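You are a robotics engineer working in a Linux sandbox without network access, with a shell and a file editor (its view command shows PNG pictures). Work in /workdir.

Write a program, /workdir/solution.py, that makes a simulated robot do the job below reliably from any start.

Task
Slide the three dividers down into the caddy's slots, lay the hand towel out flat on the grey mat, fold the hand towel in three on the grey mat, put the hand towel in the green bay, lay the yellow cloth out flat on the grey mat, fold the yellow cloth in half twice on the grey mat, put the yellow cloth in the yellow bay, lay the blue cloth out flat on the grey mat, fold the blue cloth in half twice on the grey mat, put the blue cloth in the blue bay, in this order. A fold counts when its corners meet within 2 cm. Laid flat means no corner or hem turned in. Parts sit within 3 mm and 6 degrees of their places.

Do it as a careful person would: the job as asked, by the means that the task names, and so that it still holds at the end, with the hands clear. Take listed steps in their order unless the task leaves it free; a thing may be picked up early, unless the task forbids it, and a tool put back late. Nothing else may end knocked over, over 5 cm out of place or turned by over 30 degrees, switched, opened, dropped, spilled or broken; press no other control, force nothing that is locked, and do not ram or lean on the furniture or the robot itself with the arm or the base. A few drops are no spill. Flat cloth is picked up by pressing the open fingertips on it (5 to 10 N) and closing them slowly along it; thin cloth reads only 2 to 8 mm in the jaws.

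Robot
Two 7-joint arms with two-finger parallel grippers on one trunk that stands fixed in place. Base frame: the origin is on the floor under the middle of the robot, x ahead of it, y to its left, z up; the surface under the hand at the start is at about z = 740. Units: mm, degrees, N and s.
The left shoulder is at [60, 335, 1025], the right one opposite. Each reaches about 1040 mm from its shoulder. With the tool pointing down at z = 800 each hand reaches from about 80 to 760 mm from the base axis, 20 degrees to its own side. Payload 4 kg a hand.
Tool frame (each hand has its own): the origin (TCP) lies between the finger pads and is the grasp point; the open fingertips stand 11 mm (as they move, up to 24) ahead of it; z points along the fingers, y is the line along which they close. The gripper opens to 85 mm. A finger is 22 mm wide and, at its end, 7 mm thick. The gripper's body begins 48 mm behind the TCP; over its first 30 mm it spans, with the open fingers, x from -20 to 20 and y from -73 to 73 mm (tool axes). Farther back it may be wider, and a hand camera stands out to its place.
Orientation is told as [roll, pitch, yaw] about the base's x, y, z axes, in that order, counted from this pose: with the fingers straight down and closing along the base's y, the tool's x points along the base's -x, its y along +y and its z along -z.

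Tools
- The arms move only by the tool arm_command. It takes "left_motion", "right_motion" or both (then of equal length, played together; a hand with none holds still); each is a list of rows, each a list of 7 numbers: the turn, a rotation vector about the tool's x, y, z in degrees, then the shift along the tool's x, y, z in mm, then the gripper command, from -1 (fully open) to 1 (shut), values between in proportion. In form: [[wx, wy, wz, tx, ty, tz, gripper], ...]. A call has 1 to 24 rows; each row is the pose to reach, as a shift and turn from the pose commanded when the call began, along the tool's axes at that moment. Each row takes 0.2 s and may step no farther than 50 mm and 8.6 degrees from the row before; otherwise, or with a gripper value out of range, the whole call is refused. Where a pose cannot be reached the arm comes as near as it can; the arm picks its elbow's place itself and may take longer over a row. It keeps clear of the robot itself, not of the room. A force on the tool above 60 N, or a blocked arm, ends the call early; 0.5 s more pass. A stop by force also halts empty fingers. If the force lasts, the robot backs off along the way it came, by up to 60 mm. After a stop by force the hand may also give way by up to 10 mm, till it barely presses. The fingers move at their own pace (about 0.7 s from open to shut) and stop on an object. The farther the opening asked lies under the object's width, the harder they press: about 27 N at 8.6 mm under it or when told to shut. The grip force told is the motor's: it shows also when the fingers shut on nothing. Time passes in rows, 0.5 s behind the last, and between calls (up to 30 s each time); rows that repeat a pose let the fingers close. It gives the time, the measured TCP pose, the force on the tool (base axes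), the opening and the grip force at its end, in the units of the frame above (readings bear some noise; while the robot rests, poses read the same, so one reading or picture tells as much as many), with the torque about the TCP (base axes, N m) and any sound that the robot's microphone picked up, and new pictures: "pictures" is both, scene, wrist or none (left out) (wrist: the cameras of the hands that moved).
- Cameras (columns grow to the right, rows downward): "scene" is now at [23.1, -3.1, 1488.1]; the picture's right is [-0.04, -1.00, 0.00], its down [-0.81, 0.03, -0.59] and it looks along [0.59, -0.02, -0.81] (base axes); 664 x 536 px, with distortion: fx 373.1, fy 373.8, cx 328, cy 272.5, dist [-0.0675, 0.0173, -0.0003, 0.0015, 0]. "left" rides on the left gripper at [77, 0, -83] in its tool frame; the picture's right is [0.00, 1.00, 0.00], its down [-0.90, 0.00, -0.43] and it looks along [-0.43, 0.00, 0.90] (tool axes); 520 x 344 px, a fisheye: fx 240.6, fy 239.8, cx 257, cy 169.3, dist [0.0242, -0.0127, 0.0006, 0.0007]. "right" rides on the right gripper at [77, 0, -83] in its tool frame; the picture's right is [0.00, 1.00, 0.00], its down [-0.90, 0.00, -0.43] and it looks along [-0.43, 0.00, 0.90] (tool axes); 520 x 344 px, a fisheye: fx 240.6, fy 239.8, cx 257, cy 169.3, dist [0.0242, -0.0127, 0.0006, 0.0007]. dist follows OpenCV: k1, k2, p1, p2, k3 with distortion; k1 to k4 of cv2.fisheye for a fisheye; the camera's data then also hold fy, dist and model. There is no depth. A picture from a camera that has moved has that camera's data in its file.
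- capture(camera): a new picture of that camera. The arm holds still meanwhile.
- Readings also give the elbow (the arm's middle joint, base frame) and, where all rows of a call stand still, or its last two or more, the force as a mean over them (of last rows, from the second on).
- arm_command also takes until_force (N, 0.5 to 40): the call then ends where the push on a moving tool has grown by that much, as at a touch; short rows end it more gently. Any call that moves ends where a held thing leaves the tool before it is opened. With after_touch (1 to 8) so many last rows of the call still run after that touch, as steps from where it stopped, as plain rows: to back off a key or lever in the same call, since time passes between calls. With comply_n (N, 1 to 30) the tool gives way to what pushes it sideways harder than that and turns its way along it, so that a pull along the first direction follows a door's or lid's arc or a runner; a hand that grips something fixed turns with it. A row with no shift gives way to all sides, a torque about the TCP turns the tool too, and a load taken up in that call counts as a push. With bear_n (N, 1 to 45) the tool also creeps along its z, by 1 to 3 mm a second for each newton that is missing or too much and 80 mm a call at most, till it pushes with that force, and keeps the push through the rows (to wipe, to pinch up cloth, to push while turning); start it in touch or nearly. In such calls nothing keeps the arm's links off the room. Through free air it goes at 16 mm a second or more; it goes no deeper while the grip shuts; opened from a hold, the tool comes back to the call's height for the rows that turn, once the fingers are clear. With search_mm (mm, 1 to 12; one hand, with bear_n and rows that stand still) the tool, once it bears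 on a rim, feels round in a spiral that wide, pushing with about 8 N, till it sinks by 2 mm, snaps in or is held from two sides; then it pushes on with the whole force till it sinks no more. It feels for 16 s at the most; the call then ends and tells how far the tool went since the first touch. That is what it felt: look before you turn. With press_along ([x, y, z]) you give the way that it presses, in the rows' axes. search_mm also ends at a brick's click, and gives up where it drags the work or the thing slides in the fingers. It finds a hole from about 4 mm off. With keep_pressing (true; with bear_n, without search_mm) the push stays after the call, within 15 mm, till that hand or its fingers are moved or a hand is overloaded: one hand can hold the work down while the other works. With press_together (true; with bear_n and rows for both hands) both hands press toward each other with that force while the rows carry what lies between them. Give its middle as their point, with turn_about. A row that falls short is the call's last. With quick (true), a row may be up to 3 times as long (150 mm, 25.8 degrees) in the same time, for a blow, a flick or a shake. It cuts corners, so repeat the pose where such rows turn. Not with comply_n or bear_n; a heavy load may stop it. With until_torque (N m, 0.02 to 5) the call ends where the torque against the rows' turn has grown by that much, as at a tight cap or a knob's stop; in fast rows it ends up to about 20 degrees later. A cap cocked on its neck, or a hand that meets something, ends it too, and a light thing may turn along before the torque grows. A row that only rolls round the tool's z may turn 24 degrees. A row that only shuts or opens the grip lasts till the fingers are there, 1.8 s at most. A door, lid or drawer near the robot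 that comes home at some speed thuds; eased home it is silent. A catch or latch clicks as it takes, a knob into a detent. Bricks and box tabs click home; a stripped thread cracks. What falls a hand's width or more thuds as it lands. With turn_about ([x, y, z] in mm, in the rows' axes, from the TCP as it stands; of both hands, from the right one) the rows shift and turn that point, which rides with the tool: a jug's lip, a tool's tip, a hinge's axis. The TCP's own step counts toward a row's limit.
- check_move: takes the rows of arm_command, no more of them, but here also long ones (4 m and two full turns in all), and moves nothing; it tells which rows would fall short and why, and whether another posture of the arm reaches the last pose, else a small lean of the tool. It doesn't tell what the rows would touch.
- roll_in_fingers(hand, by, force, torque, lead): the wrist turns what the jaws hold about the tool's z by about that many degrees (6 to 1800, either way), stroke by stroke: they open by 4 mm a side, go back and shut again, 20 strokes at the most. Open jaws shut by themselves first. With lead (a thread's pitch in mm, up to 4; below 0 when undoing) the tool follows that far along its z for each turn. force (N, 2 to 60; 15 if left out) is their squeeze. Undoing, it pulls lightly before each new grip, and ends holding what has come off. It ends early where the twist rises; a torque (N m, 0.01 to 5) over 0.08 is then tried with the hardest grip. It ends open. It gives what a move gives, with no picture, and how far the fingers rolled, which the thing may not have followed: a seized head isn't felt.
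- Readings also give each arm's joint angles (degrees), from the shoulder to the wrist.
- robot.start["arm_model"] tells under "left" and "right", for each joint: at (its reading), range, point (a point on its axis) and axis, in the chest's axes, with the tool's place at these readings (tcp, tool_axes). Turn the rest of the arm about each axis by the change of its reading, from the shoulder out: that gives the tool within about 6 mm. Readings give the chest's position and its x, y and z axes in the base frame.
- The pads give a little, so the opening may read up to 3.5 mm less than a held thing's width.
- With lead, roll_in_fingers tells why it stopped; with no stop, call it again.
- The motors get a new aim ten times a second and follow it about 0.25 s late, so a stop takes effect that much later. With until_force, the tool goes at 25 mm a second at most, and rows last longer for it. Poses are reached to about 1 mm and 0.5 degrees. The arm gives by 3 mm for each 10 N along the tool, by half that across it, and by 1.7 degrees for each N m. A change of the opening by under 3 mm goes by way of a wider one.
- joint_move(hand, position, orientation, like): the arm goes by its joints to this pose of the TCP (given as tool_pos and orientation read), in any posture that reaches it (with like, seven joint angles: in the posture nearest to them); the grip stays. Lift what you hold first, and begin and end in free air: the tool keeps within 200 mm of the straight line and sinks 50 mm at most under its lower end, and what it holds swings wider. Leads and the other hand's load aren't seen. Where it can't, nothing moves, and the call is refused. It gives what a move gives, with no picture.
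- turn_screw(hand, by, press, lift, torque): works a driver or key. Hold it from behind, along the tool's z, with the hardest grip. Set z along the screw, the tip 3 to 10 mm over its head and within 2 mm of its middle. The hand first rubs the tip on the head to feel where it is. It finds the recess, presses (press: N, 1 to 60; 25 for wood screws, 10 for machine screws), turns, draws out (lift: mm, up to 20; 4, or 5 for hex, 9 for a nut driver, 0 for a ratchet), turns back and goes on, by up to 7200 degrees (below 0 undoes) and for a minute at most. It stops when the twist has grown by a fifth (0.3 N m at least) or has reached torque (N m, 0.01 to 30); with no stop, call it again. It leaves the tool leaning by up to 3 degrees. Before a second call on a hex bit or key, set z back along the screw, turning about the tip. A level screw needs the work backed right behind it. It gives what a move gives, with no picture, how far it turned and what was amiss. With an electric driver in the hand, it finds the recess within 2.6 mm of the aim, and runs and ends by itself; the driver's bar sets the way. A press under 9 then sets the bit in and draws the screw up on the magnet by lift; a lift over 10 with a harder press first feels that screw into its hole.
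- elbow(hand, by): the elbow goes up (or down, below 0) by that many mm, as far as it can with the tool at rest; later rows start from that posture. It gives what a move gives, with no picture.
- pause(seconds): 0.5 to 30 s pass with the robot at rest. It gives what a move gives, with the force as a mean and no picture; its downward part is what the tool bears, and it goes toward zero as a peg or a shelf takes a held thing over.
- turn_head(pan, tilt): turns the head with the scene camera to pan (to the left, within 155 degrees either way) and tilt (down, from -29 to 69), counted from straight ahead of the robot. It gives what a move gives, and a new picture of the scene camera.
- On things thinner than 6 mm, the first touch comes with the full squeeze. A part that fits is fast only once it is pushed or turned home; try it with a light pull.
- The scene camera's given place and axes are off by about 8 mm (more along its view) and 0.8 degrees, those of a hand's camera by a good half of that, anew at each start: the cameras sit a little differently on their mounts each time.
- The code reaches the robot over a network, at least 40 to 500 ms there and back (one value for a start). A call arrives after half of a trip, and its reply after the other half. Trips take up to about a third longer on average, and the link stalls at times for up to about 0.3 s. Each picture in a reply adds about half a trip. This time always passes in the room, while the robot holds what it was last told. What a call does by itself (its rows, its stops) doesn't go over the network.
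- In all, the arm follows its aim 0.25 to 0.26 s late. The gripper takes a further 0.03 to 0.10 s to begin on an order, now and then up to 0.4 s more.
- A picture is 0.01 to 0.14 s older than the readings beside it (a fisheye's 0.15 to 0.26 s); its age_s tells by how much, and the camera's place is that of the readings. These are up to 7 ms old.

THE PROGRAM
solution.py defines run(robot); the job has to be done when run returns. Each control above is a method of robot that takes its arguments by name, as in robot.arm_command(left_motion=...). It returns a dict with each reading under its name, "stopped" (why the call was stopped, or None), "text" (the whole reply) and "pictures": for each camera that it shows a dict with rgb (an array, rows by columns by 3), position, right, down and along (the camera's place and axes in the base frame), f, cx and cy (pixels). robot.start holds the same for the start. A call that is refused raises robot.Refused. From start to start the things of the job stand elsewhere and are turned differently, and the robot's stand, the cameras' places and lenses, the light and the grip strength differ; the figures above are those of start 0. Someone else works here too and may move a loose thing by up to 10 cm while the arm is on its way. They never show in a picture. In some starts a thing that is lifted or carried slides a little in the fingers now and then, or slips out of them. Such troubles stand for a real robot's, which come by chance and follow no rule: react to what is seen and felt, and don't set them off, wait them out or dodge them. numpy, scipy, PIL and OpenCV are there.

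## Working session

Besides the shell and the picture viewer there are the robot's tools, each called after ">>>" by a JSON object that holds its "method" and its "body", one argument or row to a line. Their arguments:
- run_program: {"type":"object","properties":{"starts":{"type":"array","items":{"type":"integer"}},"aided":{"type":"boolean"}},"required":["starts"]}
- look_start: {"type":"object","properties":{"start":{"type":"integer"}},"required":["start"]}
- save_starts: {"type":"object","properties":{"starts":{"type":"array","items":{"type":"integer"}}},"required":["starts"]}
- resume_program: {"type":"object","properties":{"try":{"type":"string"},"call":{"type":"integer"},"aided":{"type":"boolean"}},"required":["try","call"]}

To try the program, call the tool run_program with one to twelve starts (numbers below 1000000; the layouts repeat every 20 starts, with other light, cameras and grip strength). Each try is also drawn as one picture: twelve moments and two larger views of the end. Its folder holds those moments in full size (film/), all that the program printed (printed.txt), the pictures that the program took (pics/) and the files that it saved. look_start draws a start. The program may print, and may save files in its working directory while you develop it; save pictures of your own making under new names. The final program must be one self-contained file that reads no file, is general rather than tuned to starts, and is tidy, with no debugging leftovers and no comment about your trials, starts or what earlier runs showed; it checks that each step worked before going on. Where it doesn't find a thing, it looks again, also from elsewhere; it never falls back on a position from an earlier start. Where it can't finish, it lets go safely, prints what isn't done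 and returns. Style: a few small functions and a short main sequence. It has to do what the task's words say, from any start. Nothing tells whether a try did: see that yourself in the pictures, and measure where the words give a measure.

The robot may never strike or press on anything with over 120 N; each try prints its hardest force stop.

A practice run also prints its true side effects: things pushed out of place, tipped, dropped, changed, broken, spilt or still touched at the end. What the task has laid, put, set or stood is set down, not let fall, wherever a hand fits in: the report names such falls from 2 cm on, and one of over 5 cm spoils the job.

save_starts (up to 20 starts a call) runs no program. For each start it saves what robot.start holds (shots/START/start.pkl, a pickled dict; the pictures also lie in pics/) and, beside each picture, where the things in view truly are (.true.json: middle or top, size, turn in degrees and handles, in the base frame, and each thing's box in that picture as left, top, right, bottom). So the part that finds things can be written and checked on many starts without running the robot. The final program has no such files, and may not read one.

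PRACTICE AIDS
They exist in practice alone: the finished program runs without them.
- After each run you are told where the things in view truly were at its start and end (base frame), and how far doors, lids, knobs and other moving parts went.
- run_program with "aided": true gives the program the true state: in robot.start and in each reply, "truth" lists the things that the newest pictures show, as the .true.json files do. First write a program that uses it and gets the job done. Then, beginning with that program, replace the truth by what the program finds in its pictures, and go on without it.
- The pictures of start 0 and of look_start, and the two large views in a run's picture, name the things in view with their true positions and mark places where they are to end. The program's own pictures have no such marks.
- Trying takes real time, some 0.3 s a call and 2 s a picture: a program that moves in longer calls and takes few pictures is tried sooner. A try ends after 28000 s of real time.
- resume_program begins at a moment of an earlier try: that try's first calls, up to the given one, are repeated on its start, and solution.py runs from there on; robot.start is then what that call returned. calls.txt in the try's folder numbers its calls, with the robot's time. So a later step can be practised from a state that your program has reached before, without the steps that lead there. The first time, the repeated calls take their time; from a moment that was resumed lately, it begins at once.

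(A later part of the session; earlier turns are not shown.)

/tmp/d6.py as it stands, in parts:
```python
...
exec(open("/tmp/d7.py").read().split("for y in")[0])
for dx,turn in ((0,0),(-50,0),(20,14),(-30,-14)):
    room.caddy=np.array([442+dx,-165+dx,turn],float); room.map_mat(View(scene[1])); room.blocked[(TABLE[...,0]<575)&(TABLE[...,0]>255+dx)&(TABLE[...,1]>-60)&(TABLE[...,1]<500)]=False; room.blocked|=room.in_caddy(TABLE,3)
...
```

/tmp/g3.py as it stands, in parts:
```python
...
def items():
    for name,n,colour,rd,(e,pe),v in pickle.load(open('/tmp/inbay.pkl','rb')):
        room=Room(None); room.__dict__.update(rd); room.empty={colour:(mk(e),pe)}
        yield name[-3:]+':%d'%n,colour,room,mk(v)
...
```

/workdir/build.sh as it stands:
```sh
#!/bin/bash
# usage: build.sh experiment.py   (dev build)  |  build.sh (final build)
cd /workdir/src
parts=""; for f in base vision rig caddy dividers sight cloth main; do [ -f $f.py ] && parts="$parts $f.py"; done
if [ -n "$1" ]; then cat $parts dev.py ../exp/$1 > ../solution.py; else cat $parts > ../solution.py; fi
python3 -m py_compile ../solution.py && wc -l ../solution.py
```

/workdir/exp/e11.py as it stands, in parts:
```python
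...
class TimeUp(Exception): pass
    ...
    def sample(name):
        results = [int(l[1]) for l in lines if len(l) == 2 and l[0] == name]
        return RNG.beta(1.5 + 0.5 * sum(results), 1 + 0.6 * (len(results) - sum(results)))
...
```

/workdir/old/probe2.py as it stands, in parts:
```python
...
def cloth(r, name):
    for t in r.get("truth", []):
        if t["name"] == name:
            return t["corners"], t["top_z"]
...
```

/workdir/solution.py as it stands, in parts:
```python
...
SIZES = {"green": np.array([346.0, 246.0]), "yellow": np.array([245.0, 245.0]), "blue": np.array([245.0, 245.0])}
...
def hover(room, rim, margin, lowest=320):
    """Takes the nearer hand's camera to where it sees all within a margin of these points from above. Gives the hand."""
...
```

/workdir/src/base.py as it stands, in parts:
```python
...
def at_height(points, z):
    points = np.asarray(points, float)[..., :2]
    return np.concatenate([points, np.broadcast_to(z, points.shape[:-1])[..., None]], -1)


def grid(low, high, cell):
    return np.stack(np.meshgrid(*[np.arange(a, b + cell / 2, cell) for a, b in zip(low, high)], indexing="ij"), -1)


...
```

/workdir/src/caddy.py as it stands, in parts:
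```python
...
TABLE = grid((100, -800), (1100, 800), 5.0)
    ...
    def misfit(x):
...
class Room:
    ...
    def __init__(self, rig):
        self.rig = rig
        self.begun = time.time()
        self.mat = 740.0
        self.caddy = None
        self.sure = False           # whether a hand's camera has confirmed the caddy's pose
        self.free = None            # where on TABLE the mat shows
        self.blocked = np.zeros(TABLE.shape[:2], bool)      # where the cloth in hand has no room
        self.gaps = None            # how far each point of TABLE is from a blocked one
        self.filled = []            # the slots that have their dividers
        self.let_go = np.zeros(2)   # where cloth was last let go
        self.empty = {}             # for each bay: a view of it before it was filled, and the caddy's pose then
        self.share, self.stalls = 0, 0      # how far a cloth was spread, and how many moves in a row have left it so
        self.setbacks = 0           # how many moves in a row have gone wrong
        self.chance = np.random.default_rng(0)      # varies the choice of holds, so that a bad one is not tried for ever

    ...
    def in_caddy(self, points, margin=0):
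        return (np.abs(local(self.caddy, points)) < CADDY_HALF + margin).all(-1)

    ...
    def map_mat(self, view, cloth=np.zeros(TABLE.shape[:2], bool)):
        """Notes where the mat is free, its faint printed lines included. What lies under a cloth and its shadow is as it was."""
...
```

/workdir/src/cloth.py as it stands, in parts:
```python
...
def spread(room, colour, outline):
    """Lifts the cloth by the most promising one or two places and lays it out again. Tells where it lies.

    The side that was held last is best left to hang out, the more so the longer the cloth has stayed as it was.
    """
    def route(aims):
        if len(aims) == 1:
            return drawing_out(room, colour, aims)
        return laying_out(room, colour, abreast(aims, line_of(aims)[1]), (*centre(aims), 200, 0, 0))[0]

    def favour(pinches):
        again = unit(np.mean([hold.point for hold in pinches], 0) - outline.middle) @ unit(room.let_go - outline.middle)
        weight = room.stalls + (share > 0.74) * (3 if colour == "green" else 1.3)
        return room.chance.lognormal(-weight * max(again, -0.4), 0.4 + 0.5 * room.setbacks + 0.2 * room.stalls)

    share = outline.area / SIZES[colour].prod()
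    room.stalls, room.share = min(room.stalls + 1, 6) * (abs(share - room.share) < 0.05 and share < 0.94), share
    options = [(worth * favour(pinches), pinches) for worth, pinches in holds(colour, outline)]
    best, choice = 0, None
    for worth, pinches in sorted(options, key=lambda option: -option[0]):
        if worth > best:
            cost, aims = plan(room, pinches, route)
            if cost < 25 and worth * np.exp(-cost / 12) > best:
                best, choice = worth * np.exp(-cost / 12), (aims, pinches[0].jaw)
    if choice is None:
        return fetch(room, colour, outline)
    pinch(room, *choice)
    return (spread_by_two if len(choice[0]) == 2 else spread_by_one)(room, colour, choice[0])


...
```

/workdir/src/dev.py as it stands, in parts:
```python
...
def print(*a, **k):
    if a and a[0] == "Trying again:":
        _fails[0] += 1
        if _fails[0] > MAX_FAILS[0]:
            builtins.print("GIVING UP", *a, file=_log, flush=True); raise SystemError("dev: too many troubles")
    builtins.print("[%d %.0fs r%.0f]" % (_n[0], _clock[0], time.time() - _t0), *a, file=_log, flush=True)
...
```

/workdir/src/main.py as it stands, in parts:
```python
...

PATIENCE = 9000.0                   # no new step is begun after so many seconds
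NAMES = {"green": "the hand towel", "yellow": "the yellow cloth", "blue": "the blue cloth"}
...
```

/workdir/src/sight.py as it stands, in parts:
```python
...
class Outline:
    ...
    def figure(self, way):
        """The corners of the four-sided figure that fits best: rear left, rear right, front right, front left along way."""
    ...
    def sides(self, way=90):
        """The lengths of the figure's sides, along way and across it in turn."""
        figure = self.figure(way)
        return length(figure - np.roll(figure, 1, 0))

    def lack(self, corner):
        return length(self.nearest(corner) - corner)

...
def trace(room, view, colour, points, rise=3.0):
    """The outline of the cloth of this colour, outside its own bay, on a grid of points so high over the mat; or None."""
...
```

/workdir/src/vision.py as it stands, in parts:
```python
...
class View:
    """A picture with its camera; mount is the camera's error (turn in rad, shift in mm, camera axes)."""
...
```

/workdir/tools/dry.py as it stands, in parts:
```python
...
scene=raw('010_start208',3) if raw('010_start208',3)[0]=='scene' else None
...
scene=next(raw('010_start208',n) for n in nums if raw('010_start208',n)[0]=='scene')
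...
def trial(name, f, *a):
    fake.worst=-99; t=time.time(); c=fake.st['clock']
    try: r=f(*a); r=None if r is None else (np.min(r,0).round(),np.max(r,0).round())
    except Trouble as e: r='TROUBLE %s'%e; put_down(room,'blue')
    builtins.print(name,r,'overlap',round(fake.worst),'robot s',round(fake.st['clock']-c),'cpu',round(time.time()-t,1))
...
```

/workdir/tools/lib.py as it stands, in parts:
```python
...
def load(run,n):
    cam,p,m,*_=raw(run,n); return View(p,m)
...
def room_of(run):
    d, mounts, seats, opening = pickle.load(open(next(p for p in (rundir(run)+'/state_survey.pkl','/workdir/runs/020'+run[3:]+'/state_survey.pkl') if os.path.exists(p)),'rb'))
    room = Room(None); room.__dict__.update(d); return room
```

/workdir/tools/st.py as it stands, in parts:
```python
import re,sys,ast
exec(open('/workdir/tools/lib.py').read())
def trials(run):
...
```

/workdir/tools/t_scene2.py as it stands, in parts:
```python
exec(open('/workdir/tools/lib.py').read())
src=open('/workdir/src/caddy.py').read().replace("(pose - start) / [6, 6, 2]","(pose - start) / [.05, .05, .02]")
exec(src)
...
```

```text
truly, at the end (base frame, mm): divider middle [364.0, -166.0, 759.0], turned 180.0 degrees; divider middle [456.0, -258.0, 759.0], turned 90.0 degrees; divider middle [456.0, -76.0, 759.0], turned 90.0 degrees; hand towel middle [535.0, -174.0, 755.0]; grey mat top [660.0, -40.0, 740.0], turned 90.0 degrees; green bay top [532.0, -166.0, 744.0], turned -90.0 degrees; yellow cloth middle [366.0, -255.0, 749.0]; yellow bay top [366.0, -256.0, 744.0], turned -90.0 degrees; blue cloth middle [377.0, -79.0, 753.0]; blue bay top [366.0, -76.0, 744.0], turned -90.0 degrees; orange t-shirt middle [396.0, -517.0, 766.0]; shirt basket middle [520.0, -525.0, 765.0],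 turned -90.0 degrees; control knob middle [541.0, 687.0, 752.0], turned -90.0 degrees; cloth caddy middle [442.0, -166.0, 757.0], turned -90.0 degrees; orange t-shirt middle [635.0, -509.0, 770.0]; control knob middle [541.0, 743.0, 752.0], turned -90.0 degrees
e cloth: spread
2242 s, the blue cloth: spread
2279 s, the blue cloth: fold in half
2311 s, the blue cloth: fold again
2354 s, the blue cloth: unfold
2408 s, the blue cloth: spread
2439 s, the blue cloth: spread
2467 s, the blue cloth: spread
2508 s, the blue cloth: spread
Trying again: the arms would meet
2536 s, the blue cloth: spread
2576 s, the blue cloth: spread
2614 s, the blue cloth: spread
2649 s, the blue cloth: smooth corner
2667 s, the blue cloth: fold in half
2706 s, the blue cloth: fold again
2749 s, the blue cloth: spread
2777 s, the blue cloth: spread
2806 s, the blue cloth: spread
2834 s, the blue cloth: spread
2878 s, the blue cloth: spread
2914 s, the blue cloth: spread
2948 s, the blue cloth: spread
2990 s, the blue cloth: spread
3031 s, the blue cloth: smooth corner
3049 s, the blue cloth: spread
3094 s, the blue cloth: spread
3136 s, the blue cloth: spread
3179 s, the blue cloth: spread
3220 s, the blue cloth: spread
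3266 s, the blue cloth: spread
3302 s, the blue cloth: spread
3344 s, the blue cloth: spread
3385 s, the blue cloth: spread
3432 s, the blue cloth: spread
3474 s, the blue cloth: spread
3517 s, the blue cloth: spread
3552 s, the blue cloth: spread
3590 s, the blue cloth: spread
3632 s, the blue cloth: spread
3675 s, the blue cloth: fold in half
3707 s, the blue cloth: fold again
3751 s, the blue cloth: unfold
3795 s, the blue cloth: spread
3834 s, the blue cloth: spread
3876 s, the blue cloth: spread
3920 s, the blue cloth: spread
3954 s, the blue cloth: spread
Trying again: the arms would meet
3994 s, the blue cloth: spread
4026 s, the blue cloth: spread
4058 s, the blue cloth: spread
4082 s, the blue cloth: spread
4127 s, the blue cloth: spread
4156 s, the blue cloth: spread
4196 s, the blue cloth: spread
4234 s, the blue cloth: spread
4276 s, the blue cloth: fold in half
4307 s, the blue cloth: fold again
4346 s, the blue cloth: unfold
4394 s, the blue cloth: spread
4433 s, the blue cloth: spread
Trying again: the cloth is not in the fingers
4460 s, the blue cloth: spread
4499 s, the blue cloth: spread
4534 s, the blue cloth: smooth corner
4550 s, the blue cloth: fold in half
4582 s, the blue cloth: fold again
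4625 s, the blue cloth: unfold
4680 s, the blue cloth: spread
4718 s, the blue cloth: spread
4758 s, the blue cloth: fold in half
4784 s, the blue cloth: fold again
4829 s, the blue cloth: stow
Done: folding and stowing the blue cloth
Done: the last check of the hand towel
Done: the last check of the yellow cloth
```

```bash
cd /workdir && cp solution.py old/solution_025.py && ls runs/025_start1018/pics | tail -8; cat runs/025_start1018/pics/$(ls runs/025_start1018/pics | grep json | tail -1) | tr -d ' \n' | cut -c1-500; echo; cat tools/lib.py; python3 - <<'E'
import glob,json,cv2,numpy as np,re
rows=[]
for d in sorted(glob.glob('/workdir/runs/025_start*')):
    if d[-4:] in ('1005','1015'): continue
    P=sorted(glob.glob(d+'/pics/*_right.png'),key=lambda p:int(re.findall(r'(\d+)_right',p)[0]))[-3:]
    t=[]
    for p,(a,b) in zip((P[1],P[2],P[0]),((100,420),(160,360),(160,360))):
        im=cv2.imread(p)[0:200,a:b].copy(); t.append(im)
    r=np.hstack(t); cv2.putText(r,d[-4:],(3,18),0,0.6,(0,0,255),2); rows.append(r)
cv2.imwrite('/workdir/view/m.png',np.vstack([np.hstack(rows[i:i+2]) for i in range(0,10,2)]))
E
```

```text
951_left.json
951_left.png
967_left.json
967_left.png
980_left.json
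980_left.png
994_left.json
994_left.png
{"position":[397.1,164.9,1061.7],"right":[0.2508,-0.968,-0.0023],"down":[-0.9333,-0.2424,0.2649],"along":[-0.257,-0.0642,-0.9643],"f":240.6,"cx":257.0,"cy":169.3,"fy":239.8,"dist":[0.0242,-0.0127,0.0006,0.0007],"model":"fisheye","age_s":0.232}

import glob, pickle, os
for f in ['base','vision','rig','caddy','dividers','sight','cloth']:
    if os.path.exists(f'/workdir/src/{f}.py'): exec(open(f'/workdir/src/{f}.py').read())
np.set_printoptions(suppress=True,precision=1,linewidth=200)
def rundir(r): return '/workdir/runs/'+r if '_' in r else glob.glob('/workdir/runs/'+r+'*')[0]
def raw(run,n): return pickle.load(open(rundir(run)+'/v/%04d.pkl'%n,'rb'))
def load(run,n):
    cam,p,m,*_=raw(run,n); return View(p,m)
def numbers(run): return sorted(int(f[-8:-4]) for f in glob.glob(rundir(run)+'/v/*.pkl'))
def room_of(run):
    d, mounts, seats, opening = pickle.load(open(next(p for p in (rundir(run)+'/state_survey.pkl','/workdir/runs/020'+run[3:]+'/state_survey.pkl') if os.path.exists(p)),'rb'))
    room = Room(None); room.__dict__.update(d); return room
```

View /workdir/view/m.png

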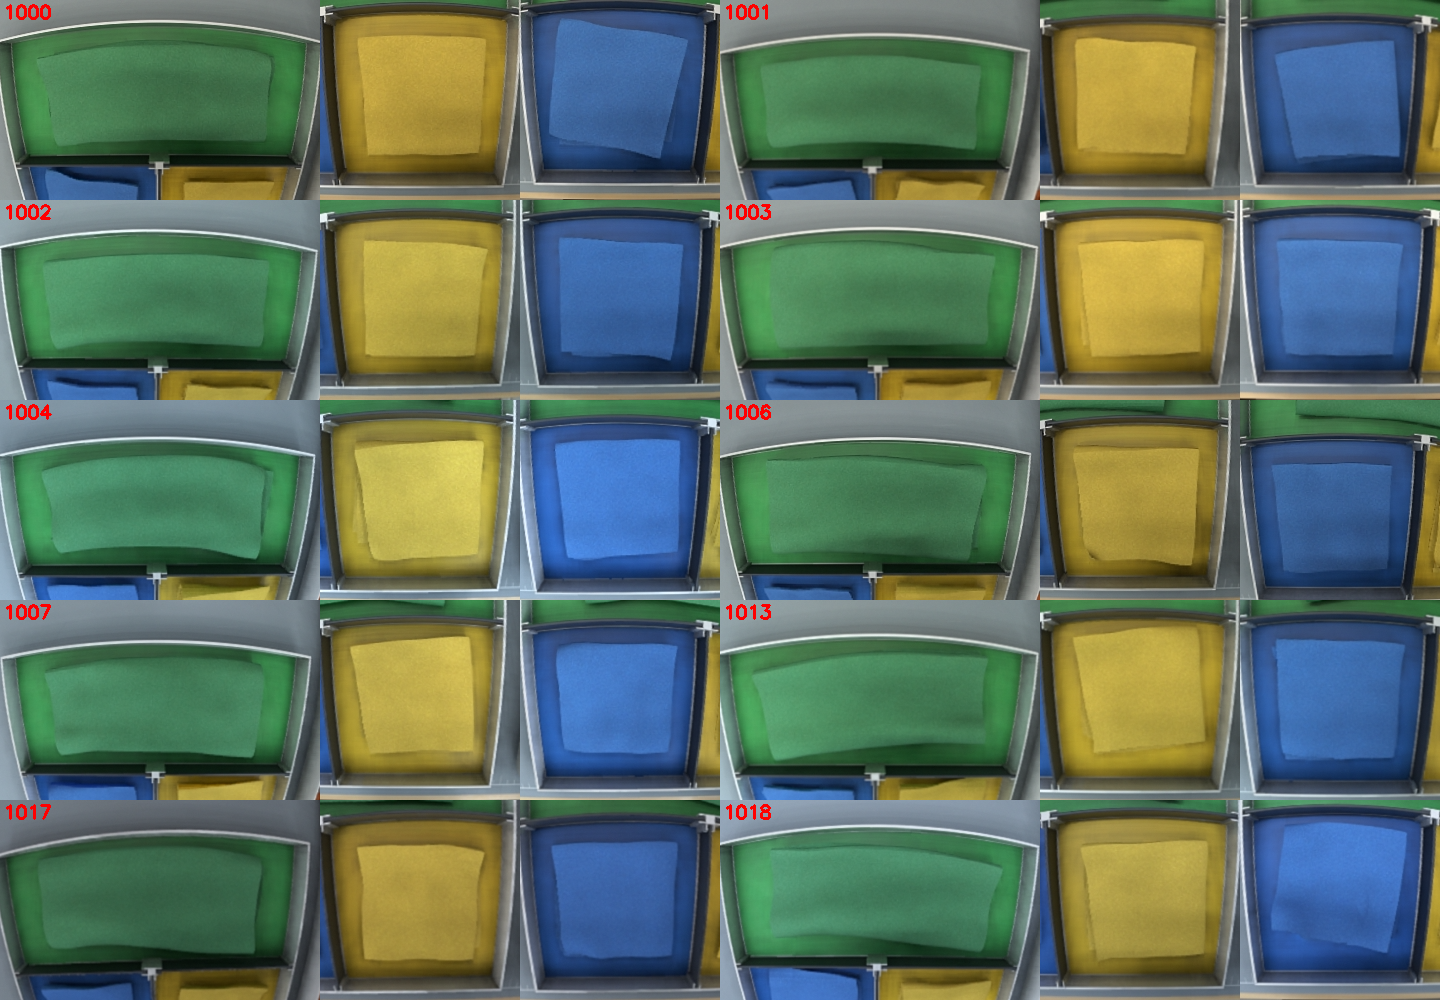

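```bash
cd /workdir && cat > /tmp/k1.py <<'E'
exec(open('/workdir/tools/lib.py').read()); exec(open('/workdir/src/main.py').read())
import json,re
room=room_of('023_start605')
def steps(s):
    d='/workdir/runs/025_start%d'%s
    C=[(float(l.split()[1]),int(l.split()[0])) for l in open(d+'/calls.txt') if 'capture' in l]
    for l in open(d+'/printed.txt'):
        m=re.match(r'(\d+) s, the (\w+) \w+: (.*)',l)
        if m:
            n=max(c for c in C if c[0]<=int(m[1])+1.6)[1]
            p=glob.glob(d+'/pics/%03d_*.png'%n)
            if p: yield int(m[1]),m[2].replace('hand','green'),m[3],p[0]
def see(p,col):
    j=json.load(open(p[:-3]+'json')); j={k:(np.array(v) if isinstance(v,list) else v) for k,v in j.items()}; j['rgb']=cv2.imread(p)[...,::-1].copy()
    v=View(j,np.zeros(6)); o=trace(room,v,col,grid((200,-40),(640,520),1.0),1.6); return v,o
if __name__=='__main__':
  tiles=[]
  for s,a,b in ((1003,3630,4060),(1015,2930,3340),(1015,4090,4500),(1018,3130,3600)):
    k=0
    for t,col,name,p in steps(s):
        if a<=t<=b and k<10:
            k+=1; v,o=see(p,col)
            if not o: continue
            im=np.ascontiguousarray(v.sample(v.rgb,at_height(grid(o.middle-160,o.middle+159,2.0),743))[::-1,::-1,::-1])[:160,:160].copy()
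            cv2.putText(im,'%d %d %d/%.0f'%(s%100,t,100*o.area/245**2,o.misfit()),(2,12),0,0.45,(0,0,255),1); tiles.append(im)
            print(s,t,name,o.sides().round(),'%.2f %.1f'%(o.area/245**2,o.misfit()),[round(o.lack(c)) for c in o.figure(90)])
  tiles+=[tiles[0]*0]*(-len(tiles)%10)
  cv2.imwrite('/workdir/view/m.png',np.vstack([np.hstack(tiles[i:i+10]) for i in range(0,len(tiles),10)]))
E
timeout 100 python3 /tmp/k1.py
```

```text
1015 4100 spread [112. 201. 119. 183.] 0.37 14.3 [1, 9, 14, 2]
1015 4134 spread [101. 229. 130. 212.] 0.43 10.4 [6, 7, 4, 4]
```

View /workdir/view/m.png

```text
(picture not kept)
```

```bash
cd /workdir && cat runs/025_start*/printed.txt | grep "Trying" | sort | uniq -c | sort -rn; grep -n -B1 "stopped" runs/025_start*/printed.txt | cut -c1-140; cat runs/025_start*/printed.txt | grep " s, " | sed 's/.* s, the \(hand\)\?[a-z]* [a-z]*:/\1/' | sort | uniq -c
```

```text
     21 Trying again: the cloth is not in the fingers
      7 Trying again: not all layers are in the fingers
      5 Trying again: the cloth lies awkwardly
      5 Trying again: the arms would meet
      4 Trying again: the arms are in each other's way
      1 Trying again: the blue cloth is not to be seen whole
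      1 Trying again: something hard lies under the fingers
      1 Trying again: a hand was stopped on its way
runs/025_start1001/printed.txt-39-1448 s, the blue cloth: spread
runs/025_start1001/printed.txt:40:Trying again: a hand was stopped on its way
     80  fold again
     85  fold in half
     30  smooth corner
    708  spread
     32  stow
     53  unfold
     16 hand fold in three
      1 hand smooth corner
     67 hand spread
     13 hand stow
```

```bash
cd /workdir && d=runs/025_start1015; ls $d/pics/*.png | sed 's/.*\///' | sort -n | sed -n '1,8p;$p' | tr '\n' ' '; ls $d/pics/*.png | wc -l; grep capture $d/calls.txt | sed -n '1,6p;$p' | tr '\n' ';'; grep -c capture $d/calls.txt; grep -c turn_head $d/calls.txt
python3 - <<'E'
s=open('/tmp/k1.py').read()
s=s.replace("if 'capture' in l]","if 'capture' in l or 'turn_head' in l]\n    P=sorted(glob.glob(d+'/pics/*.png'),key=lambda p:int(os.path.basename(p).split('_')[0])); M=dict(zip([c[1] for c in C][::-1],P[::-1]))")
s=s.replace("p=glob.glob(d+'/pics/%03d_*.png'%n)","p=[M[n]] if n in M else []")
open('/tmp/k1.py','w').write(s)
E
timeout 100 python3 /tmp/k1.py
```

```text
000_left.png 000_right.png 000_scene.png 004_scene.png 005_scene.png 011_right.png 014_right.png 016_right.png 2319_left.png 196
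3 8.1 s capture;4 9.2 s capture;9 19.5 s capture;11 22.1 s capture;13 24.7 s capture;15 27.4 s capture;2236 5305.0 s capture;193
0
1003 3633 spread [230. 245. 229. 248.] 0.95 2.5 [2, 1, 2, 2]
1003 3669 spread [211. 248. 205. 247.] 0.87 3.8 [1, 1, 0, 4]
1003 3707 spread [231. 249. 230. 251.] 0.97 5.2 [2, 3, 1, 5]
1003 3743 spread [213. 247. 208. 251.] 0.88 4.4 [2, 1, 3, 4]
1003 3781 spread [230. 247. 228. 253.] 0.96 3.3 [3, 2, 2, 3]
1003 3817 spread [213. 250. 207. 250.] 0.88 3.5 [2, 0, 1, 4]
1003 3856 spread [231. 247. 228. 254.] 0.96 4.2 [3, 2, 2, 4]
1003 3893 spread [213. 247. 206. 251.] 0.88 4.1 [2, 1, 2, 4]
1003 3930 spread [230. 247. 228. 254.] 0.96 3.7 [2, 2, 2, 4]
1003 3967 spread [214. 250. 207. 251.] 0.88 3.0 [2, 0, 1, 3]
1015 2936 spread [196. 237. 198. 236.] 0.78 3.5 [1, 1, 3, 3]
1015 2971 spread [215. 234. 218. 238.] 0.86 3.2 [3, 1, 1, 1]
1015 3006 spread [195. 235. 197. 236.] 0.78 4.2 [1, 0, 2, 4]
1015 3041 spread [216. 235. 218. 238.] 0.86 3.3 [2, 1, 2, 0]
1015 3078 spread [196. 235. 198. 236.] 0.78 3.7 [1, 0, 2, 4]
1015 3115 spread [216. 235. 217. 237.] 0.86 3.1 [3, 1, 1, 1]
1015 3150 spread [196. 237. 198. 236.] 0.78 3.0 [1, 0, 2, 3]
1015 3187 spread [217. 233. 217. 238.] 0.86 4.0 [2, 1, 1, 2]
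1015 3221 spread [196. 234. 198. 236.] 0.78 4.6 [1, 0, 2, 3]
1015 3256 spread [216. 233. 218. 238.] 0.86 4.6 [3, 1, 2, 2]
1015 4100 spread [190. 226. 202. 238.] 0.76 7.5 [2, 2, 5, 4]
1015 4134 spread [215. 231. 213. 237.] 0.84 5.9 [1, 6, 3, 2]
1015 4169 spread [196. 235. 196. 234.] 0.77 4.7 [2, 1, 5, 2]
1015 4206 spread [217. 234. 211. 237.] 0.85 7.2 [2, 7, 2, 2]
1015 4241 spread [196. 234. 195. 237.] 0.77 4.8 [2, 1, 5, 4]
1015 4276 spread [217. 233. 214. 238.] 0.85 7.7 [2, 8, 3, 3]
1015 4315 spread [197. 231. 195. 236.] 0.77 9.1 [0, 0, 5, 5]
1015 4348 spread [218. 233. 213. 238.] 0.85 8.4 [2, 8, 3, 1]
1015 4384 spread [200. 234. 195. 232.] 0.77 14.9 [3, 4, 15, 5]
1015 4420 spread [178. 237. 176. 236.] 0.70 4.5 [1, 0, 2, 2]
1018 3136 spread [244. 239. 237. 248.] 0.98 16.9 [7, 11, 3, 17]
1018 3179 spread [231. 244. 177. 229.] 0.80 21.5 [6, 17, 13, 22]
1018 3220 spread [258. 202. 208. 242.] 0.85 17.9 [6, 8, 7, 18]
1018 3266 spread [ 71. 197. 364. 190.] 0.47 23.9 [2, 24, 21, 0]
1018 3302 spread [160. 100. 277. 167.] 0.41 47.0 [0, 34, 31, 15]
1018 3344 spread [223. 172. 224. 154.] 0.60 24.4 [1, 6, 4, 11]
1018 3385 spread [244. 247. 240. 241.] 0.99 18.1 [5, 2, 18, 2]
1018 3432 spread [216. 241. 227. 229.] 0.87 16.8 [17, 2, 9, 4]
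1018 3474 spread [187. 232. 234. 249.] 0.81 18.9 [12, 19, 14, 10]
1018 3517 spread [203. 233. 219. 226.] 0.81 18.3 [18, 5, 15, 13]
```

View /workdir/view/m.png

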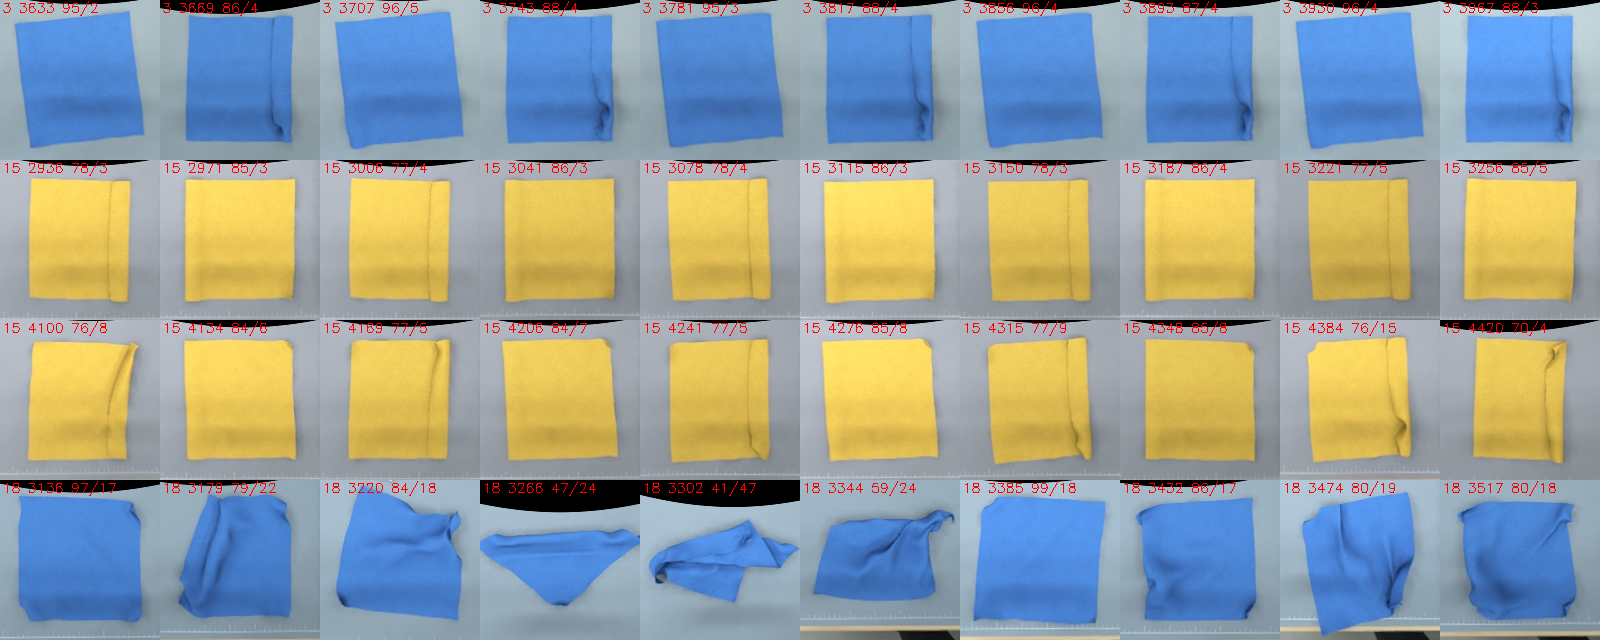

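```bash
cd /workdir && cp -r src old/src_025 && python3 - <<'E'
def sub(p,a,b):
    s=open(p).read(); assert s.count(a)==1,(p,a,s.count(a)); open(p,'w').write(s.replace(a,b))
c='src/cloth.py'
sub(c,"""the more so the longer the cloth has stayed as it was.
""","""the more so the longer the cloth has stayed as it was.
    If the cloth goes to and fro between two shapes, that side is held once more instead.
""")
sub(c,"weight = room.stalls + (share","weight = -3 if to_and_fro else room.stalls + (share")
sub(c,"""    share = outline.area / SIZES[colour].prod()
    room.stalls, room.share = min(room.stalls + 1, 6) * (abs(share - room.share) < 0.05 and share < 0.94), share
""","""    share, (before, last) = outline.area / SIZES[colour].prod(), room.shares
    to_and_fro = abs(share - before) < 0.025 and share > last + 0.05 and outline.misfit() < 10
    room.stalls, room.shares = min(room.stalls + 1, 6) * (abs(share - last) < 0.05 and share < 0.94), (last, share)
""")
sub('src/caddy.py',"""        self.share, self.stalls = 0, 0      # how far a cloth was spread, and how many moves in a row have left it so
""","""        self.shares = (0, 0)        # how far a cloth was spread before each of the last two moves
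        self.stalls = 0             # how many moves in a row have left it as it was
""")
sub('src/main.py',"PATIENCE = 9000.0  ","PATIENCE = 25000.0 ")
E
grep -n "room.share\b\|self.share\b" src/*.py
cat > /tmp/d14.py <<'E'
exec(open('/tmp/d6.py').read().split('for dx,turn')[0])
import json,re,glob
room.caddy=np.array([442,-165,0],float); room.map_mat(View(scene[1])); room.blocked[(TABLE[...,0]<600)&(TABLE[...,0]>255)&(TABLE[...,1]>-60)&(TABLE[...,1]<500)]=False; room.blocked|=room.in_caddy(TABLE,3)
src=open('/tmp/k1.py').read(); exec(src[src.index('def steps'):src.index('if __name__')].replace('def steps','def logged_steps'))
for s,a,b in ((1003,3630,3750),(1015,2930,3050)):
    room.shares=(0,0)
    for t,col,name,p in logged_steps(s):
        if a<=t<=b:
            v,o=see(p,col); hover(room,o.rim,30); room.let_go=np.array([405,126.])
            trial('%d %d share %.2f mid %s'%(s,t,o.area/245**2,o.middle.round()),spread,room,col,o)
E
./build.sh e9.py; timeout 90 python3 -u tools/dry.py /tmp/d14.py 2>&1 | grep -v "DRY limit\|  end \|clash" | cut -c1-170 | tail -24; timeout 60 python3 -u tools/dry.py /tmp/d10.py 2>&1 | grep -v "DRY limit" | tail; tail -1 /tmp/dry_start208/log.txt; ./build.sh; diff old/solution_025.py solution.py
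```

```text
2013 ../solution.py
     pinch [('l', [491.0, 254.0, 2.0, -173.0], -17), ('r', [286.0, 228.0, 7.0, 7.0], 109)]
1003 3633 share 0.95 mid [394. 175.] (array([282.,  87.]), array([528., 332.])) overlap -6 robot s 34 cpu 0.7
     pinch [('l', [517.0, 229.0, 1.0, 178.0], 1), ('r', [311.0, 236.0, 4.0, -2.0], 101)]
1003 3669 share 0.87 mid [415. 177.] (array([282.,  87.]), array([528., 332.])) overlap -4 robot s 33 cpu 0.7
   route -8 25 26 cam cam [[511.0, 88.0, 827.0, 4.0, 5.0, -353.0], [297.0, 63.0, 827.0, -4.0, 5.0, -173.0]] drift [[23.0, 39.0, -3.0], [4.0, -0.0, 2.0]] end -8
     pinch [('r', [293.0, 92.0, 5.0, -173.0], -58), ('l', [507.0, 117.0, 5.0, 7.0], 138)]
1003 3707 share 0.97 mid [394. 171.] (array([282.,  87.]), array([528., 332.])) overlap -2 robot s 34 cpu 1.1
     pinch [('l', [512.0, 228.0, 2.0, 180.0], -1), ('r', [302.0, 230.0, 5.0, -0.0], 102)]
1003 3743 share 0.88 mid [408. 172.] (array([282.,  87.]), array([528., 332.])) overlap -1 robot s 34 cpu 0.7
   route -4 10 12 f2 wr [[496.0, 314.0, 861.0, 3.0, 3.0, -182.0], [327.0, 264.0, 834.0, -4.0, 3.0, 0.0]] drift [[2.0, -54.0, -4.0], [66.0, -28.0, -11.0]] end -4
     pinch [('l', [521.0, 272.0, 4.0, 177.0], 24), ('r', [324.0, 275.0, 3.0, 0.0], 102)]
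1015 2936 share 0.78 mid [420. 224.] (array([282.,  87.]), array([528., 332.])) overlap -1 robot s 33 cpu 0.8
   route -2 10 12 f2 wr [[490.0, 309.0, 861.0, 3.0, 1.0, -180.0], [320.0, 259.0, 834.0, -4.0, 4.0, -0.0]] drift [[3.0, -76.0, -9.0], [63.0, -27.0, -9.0]] end -7
     pinch [('l', [515.0, 269.0, 1.0, 180.0], 15), ('r', [317.0, 270.0, 4.0, -0.0], 103)]
1015 2971 share 0.86 mid [417. 210.] (array([282.,  88.]), array([528., 332.])) overlap -2 robot s 29 cpu 0.9
   route -6 14 15 f2 wr [[523.0, 301.0, 827.0, 4.0, 2.0, -180.0], [323.0, 303.0, 827.0, -4.0, 3.0, 0.0]] drift [[0.0, 22.0, -1.0], [30.0, -18.0, 21.0]] end -6
     pinch [('l', [523.0, 272.0, 2.0, 180.0], -4), ('r', [324.0, 274.0, 3.0, 0.0], 107)]
1015 3006 share 0.78 mid [419. 224.] (array([282.,  87.]), array([528., 332.])) overlap -5 robot s 30 cpu 0.8
   route -8 8 9 cam cam [[313.0, 123.0, 827.0, -4.0, 9.0, -180.0], [517.0, 124.0, 827.0, 4.0, 9.0, 0.0]] drift [[-8.0, -8.0, 1.0], [55.0, -59.0, -17.0]] end -8
     pinch [('l', [312.0, 152.0, 9.0, -180.0], -64), ('r', [517.0, 153.0, 9.0, 0.0], 130)]
1015 3041 share 0.86 mid [413. 213.] (array([282.,  92.]), array([528., 418.])) overlap -3 robot s 32 cpu 0.9
[67 176s r4] STOWED blue
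1865 ../solution.py
609c609,610
<         self.share, self.stalls = 0, 0      # how far a cloth was spread, and how many moves in a row have left it so
---
>         self.shares = (0, 0)        # how far a cloth was spread before each of the last two moves
>         self.stalls = 0             # how many moves in a row have left it as it was
1619a1621
>     If the cloth goes to and fro between two shapes, that side is held once more instead.
1628c1630
<         weight = room.stalls + (share > 0.74) * (3 if colour == "green" else 1.3)
---
>         weight = -3 if to_and_fro else room.stalls + (share > 0.74) * (3 if colour == "green" else 1.3)
1631,1632c1633,1635
<     share = outline.area / SIZES[colour].prod()
<     room.stalls, room.share = min(room.stalls + 1, 6) * (abs(share - room.share) < 0.05 and share < 0.94), share
---
>     share, (before, last) = outline.area / SIZES[colour].prod(), room.shares
>     to_and_fro = abs(share - before) < 0.025 and share > last + 0.05 and outline.misfit() < 10
>     room.stalls, room.shares = min(room.stalls + 1, 6) * (abs(share - last) < 0.05 and share < 0.94), (last, share)
1770c1773
< PATIENCE = 9000.0                   # no new step is begun after so many seconds
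---
> PATIENCE = 25000.0                  # no new step is begun after so many seconds
```

```bash
cd /workdir && grep -n -B1 "Trying" runs/025_start1000/printed.txt | cut -c1-100; cat > /tmp/k2.py <<'E'
__name__='x'; exec(open('/tmp/k1.py').read())
rows=[]
for s in (1000,1001,1002,1003,1004,1006,1007,1013,1017,1018):
    S=list(steps(s)); t=[]; txt=[]
    for col,names in (('green',('fold in three','stow')),('yellow',('fold in half','fold again','stow')),('blue',('fold in half','fold again','stow'))):
        for name in names:
            p=[x for x in S if x[1]==col and x[2]==name][-1][3]; v,o=see(p,col)
            h=190 if col=='green' else 140 if name!='stow' else 90
            t.append(np.ascontiguousarray(v.sample(v.rgb,at_height(grid(o.middle-h,o.middle+h,h/55),745))[::-1,::-1,::-1])[:110,:110].copy())
            txt.append('%dx%d/%.0f'%(o.sides()[::2].mean(),o.sides()[1::2].mean(),o.misfit()))
    r=np.hstack(t); cv2.putText(r,str(s),(2,12),0,0.45,(0,0,255),1); rows.append(r); print(s,*txt)
cv2.imwrite('/workdir/view/m.png',np.vstack([np.hstack(rows[i:i+2]) for i in range(0,10,2)]))
E
timeout 100 python3 /tmp/k2.py
```

```text
12-518 s, the yellow cloth: spread
13:Trying again: the cloth is not in the fingers
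--
77-2757 s, the yellow cloth: fold again
78:Trying again: the cloth is not in the fingers
--
100-3586 s, the yellow cloth: spread
101:Trying again: the cloth is not in the fingers
1000 346x245/3 113x266/8 241x239/7 122x244/4 124x121/6 238x237/6 122x245/4 125x125/4
1001 341x242/3 107x259/4 240x238/4 120x241/3 120x124/3 240x238/4 121x242/3 126x125/7
1002 349x247/5 110x265/5 247x246/7 124x249/3 124x127/4 247x244/2 124x251/6 126x127/4
Traceback (most recent call last):
  File "/tmp/k2.py", line 9, in <module>
    t.append(np.ascontiguousarray(v.sample(v.rgb,at_height(grid(o.middle-h,o.middle+h,h/55),745))[::-1,::-1,::-1])[:110,:110].copy())
                                                                ^^^^^^^^
AttributeError: 'NoneType' object has no attribute 'middle'
```

View /workdir/view/m.png

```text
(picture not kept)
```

```bash
cd /workdir && sed -i 's/int(m\[1\])+1.6/int(m[1])+TOL/; s/^room=room_of/TOL=1.6\nroom=room_of/' /tmp/k1.py && python3 - <<'E'
s=open('/tmp/k2.py').read()
s=s.replace("v,o=see(p,col)\n","v,o=see(p,col)\n            if not o:\n                P=sorted(glob.glob(os.path.dirname(p)+'/*.png'),key=lambda p:int(os.path.basename(p).split('_')[0])); print('retry',p); v,o=see(P[P.index(p)-1],col)\n            if not o: t.append(np.zeros((110,110,3),np.uint8)); txt.append('?'); continue\n")
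open('/tmp/k2.py','w').write(s)
E
timeout 100 python3 /tmp/k2.py; python3 -c "import ast;ast.parse(open('solution.py').read());import solution;print('ok',solution.PATIENCE)"; grep -n "pickle\|open(\|imwrite\|start[0-9]\|trial" solution.py; grep -n "print(" solution.py
```

```text
1000 346x245/3 113x266/8 241x239/7 122x244/4 124x121/6 238x237/6 122x245/4 125x125/4
1001 341x242/3 107x259/4 240x238/4 120x241/3 120x124/3 240x238/4 121x242/3 126x125/7
1002 349x247/5 110x265/5 247x246/7 124x249/3 124x127/4 247x244/2 124x251/6 126x127/4
retry /workdir/runs/025_start1003/pics/293_left.png
1003 308x227/27 123x269/6 252x250/3 126x253/3 129x131/5 249x248/6 126x256/5 129x128/6
retry /workdir/runs/025_start1004/pics/418_left.png
1004 222x240/23 121x264/9 242x240/9 122x245/4 126x125/3 241x241/7 123x247/5 123x123/4
1006 342x243/3 115x266/7 245x241/5 123x246/4 129x124/9 241x240/6 122x244/5 123x126/3
1007 347x247/5 116x259/9 239x241/5 124x250/5 127x128/7 245x244/4 123x247/4 126x128/8
1013 332x238/3 106x251/5 233x232/7 118x236/4 124x122/9 236x236/5 118x238/4 121x122/7
1017 346x244/8 118x262/5 247x245/5 124x249/5 125x127/4 244x243/5 124x249/3 126x127/3
1018 348x248/5 114x264/5 248x244/5 123x250/5 129x125/10 247x244/7 123x251/6 126x125/9
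ok 25000.0
1080:            print("Trying again:", trouble)
1830:            print(f"{room.rig.last['clock']:.0f} s, {NAMES[colour]}: {step.__name__.replace('_', ' ')}")
1834:            print("Trying again:", trouble)
1860:            print("Done:", name)
1863:        print(f"Stopped, as {trouble}. Not done:", "; ".join(job[0] for job in jobs))
```

View /workdir/view/m.png

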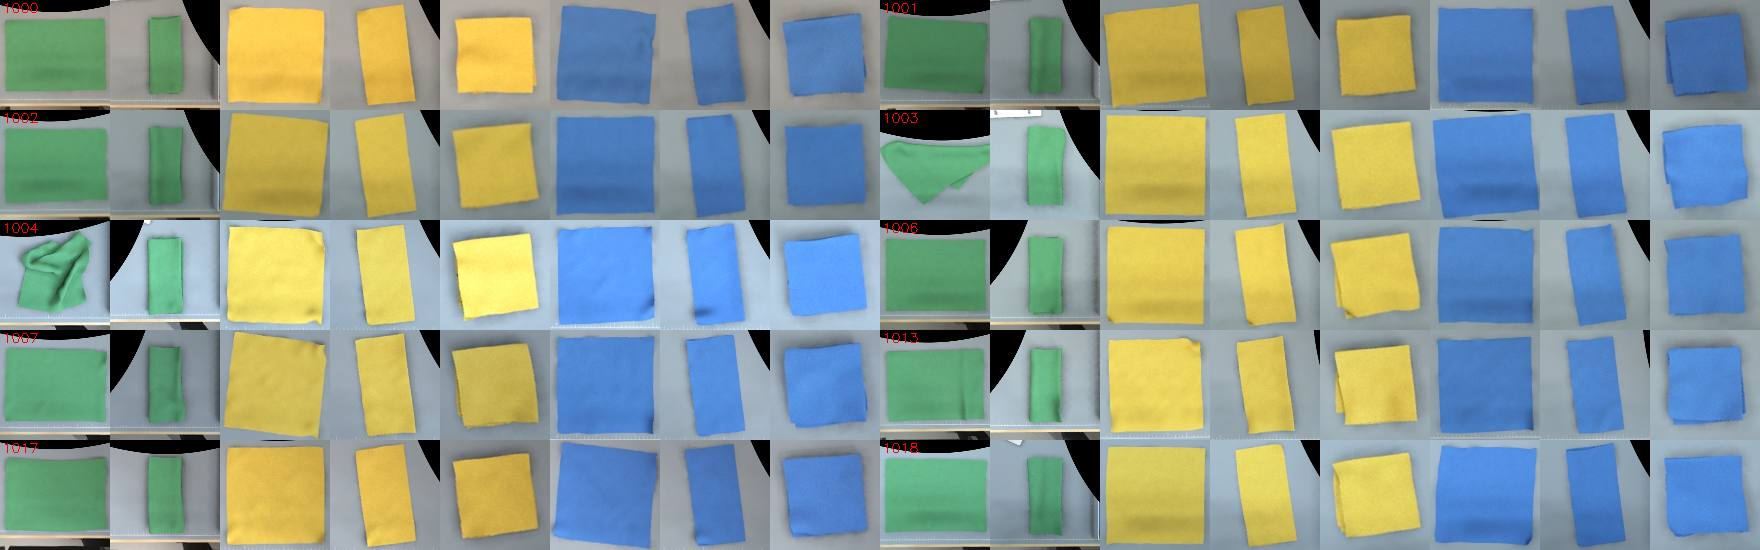

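```bash
cd /workdir && python3 -c "
import cv2,numpy as np
cv2.imwrite('view/m.png',np.hstack([cv2.imread('runs/025_start1003/pics/293_left.png'),cv2.imread('runs/025_start1004/pics/418_left.png')]))"; wc -l solution.py
```

```text
1865 solution.py
```

View /workdir/view/m.png

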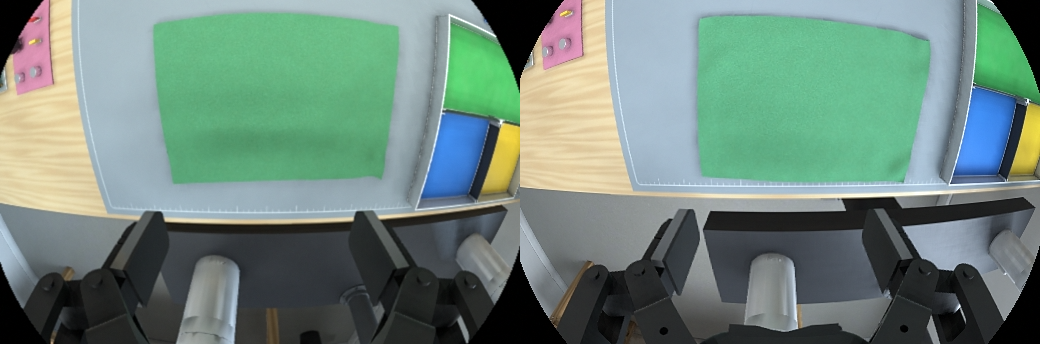

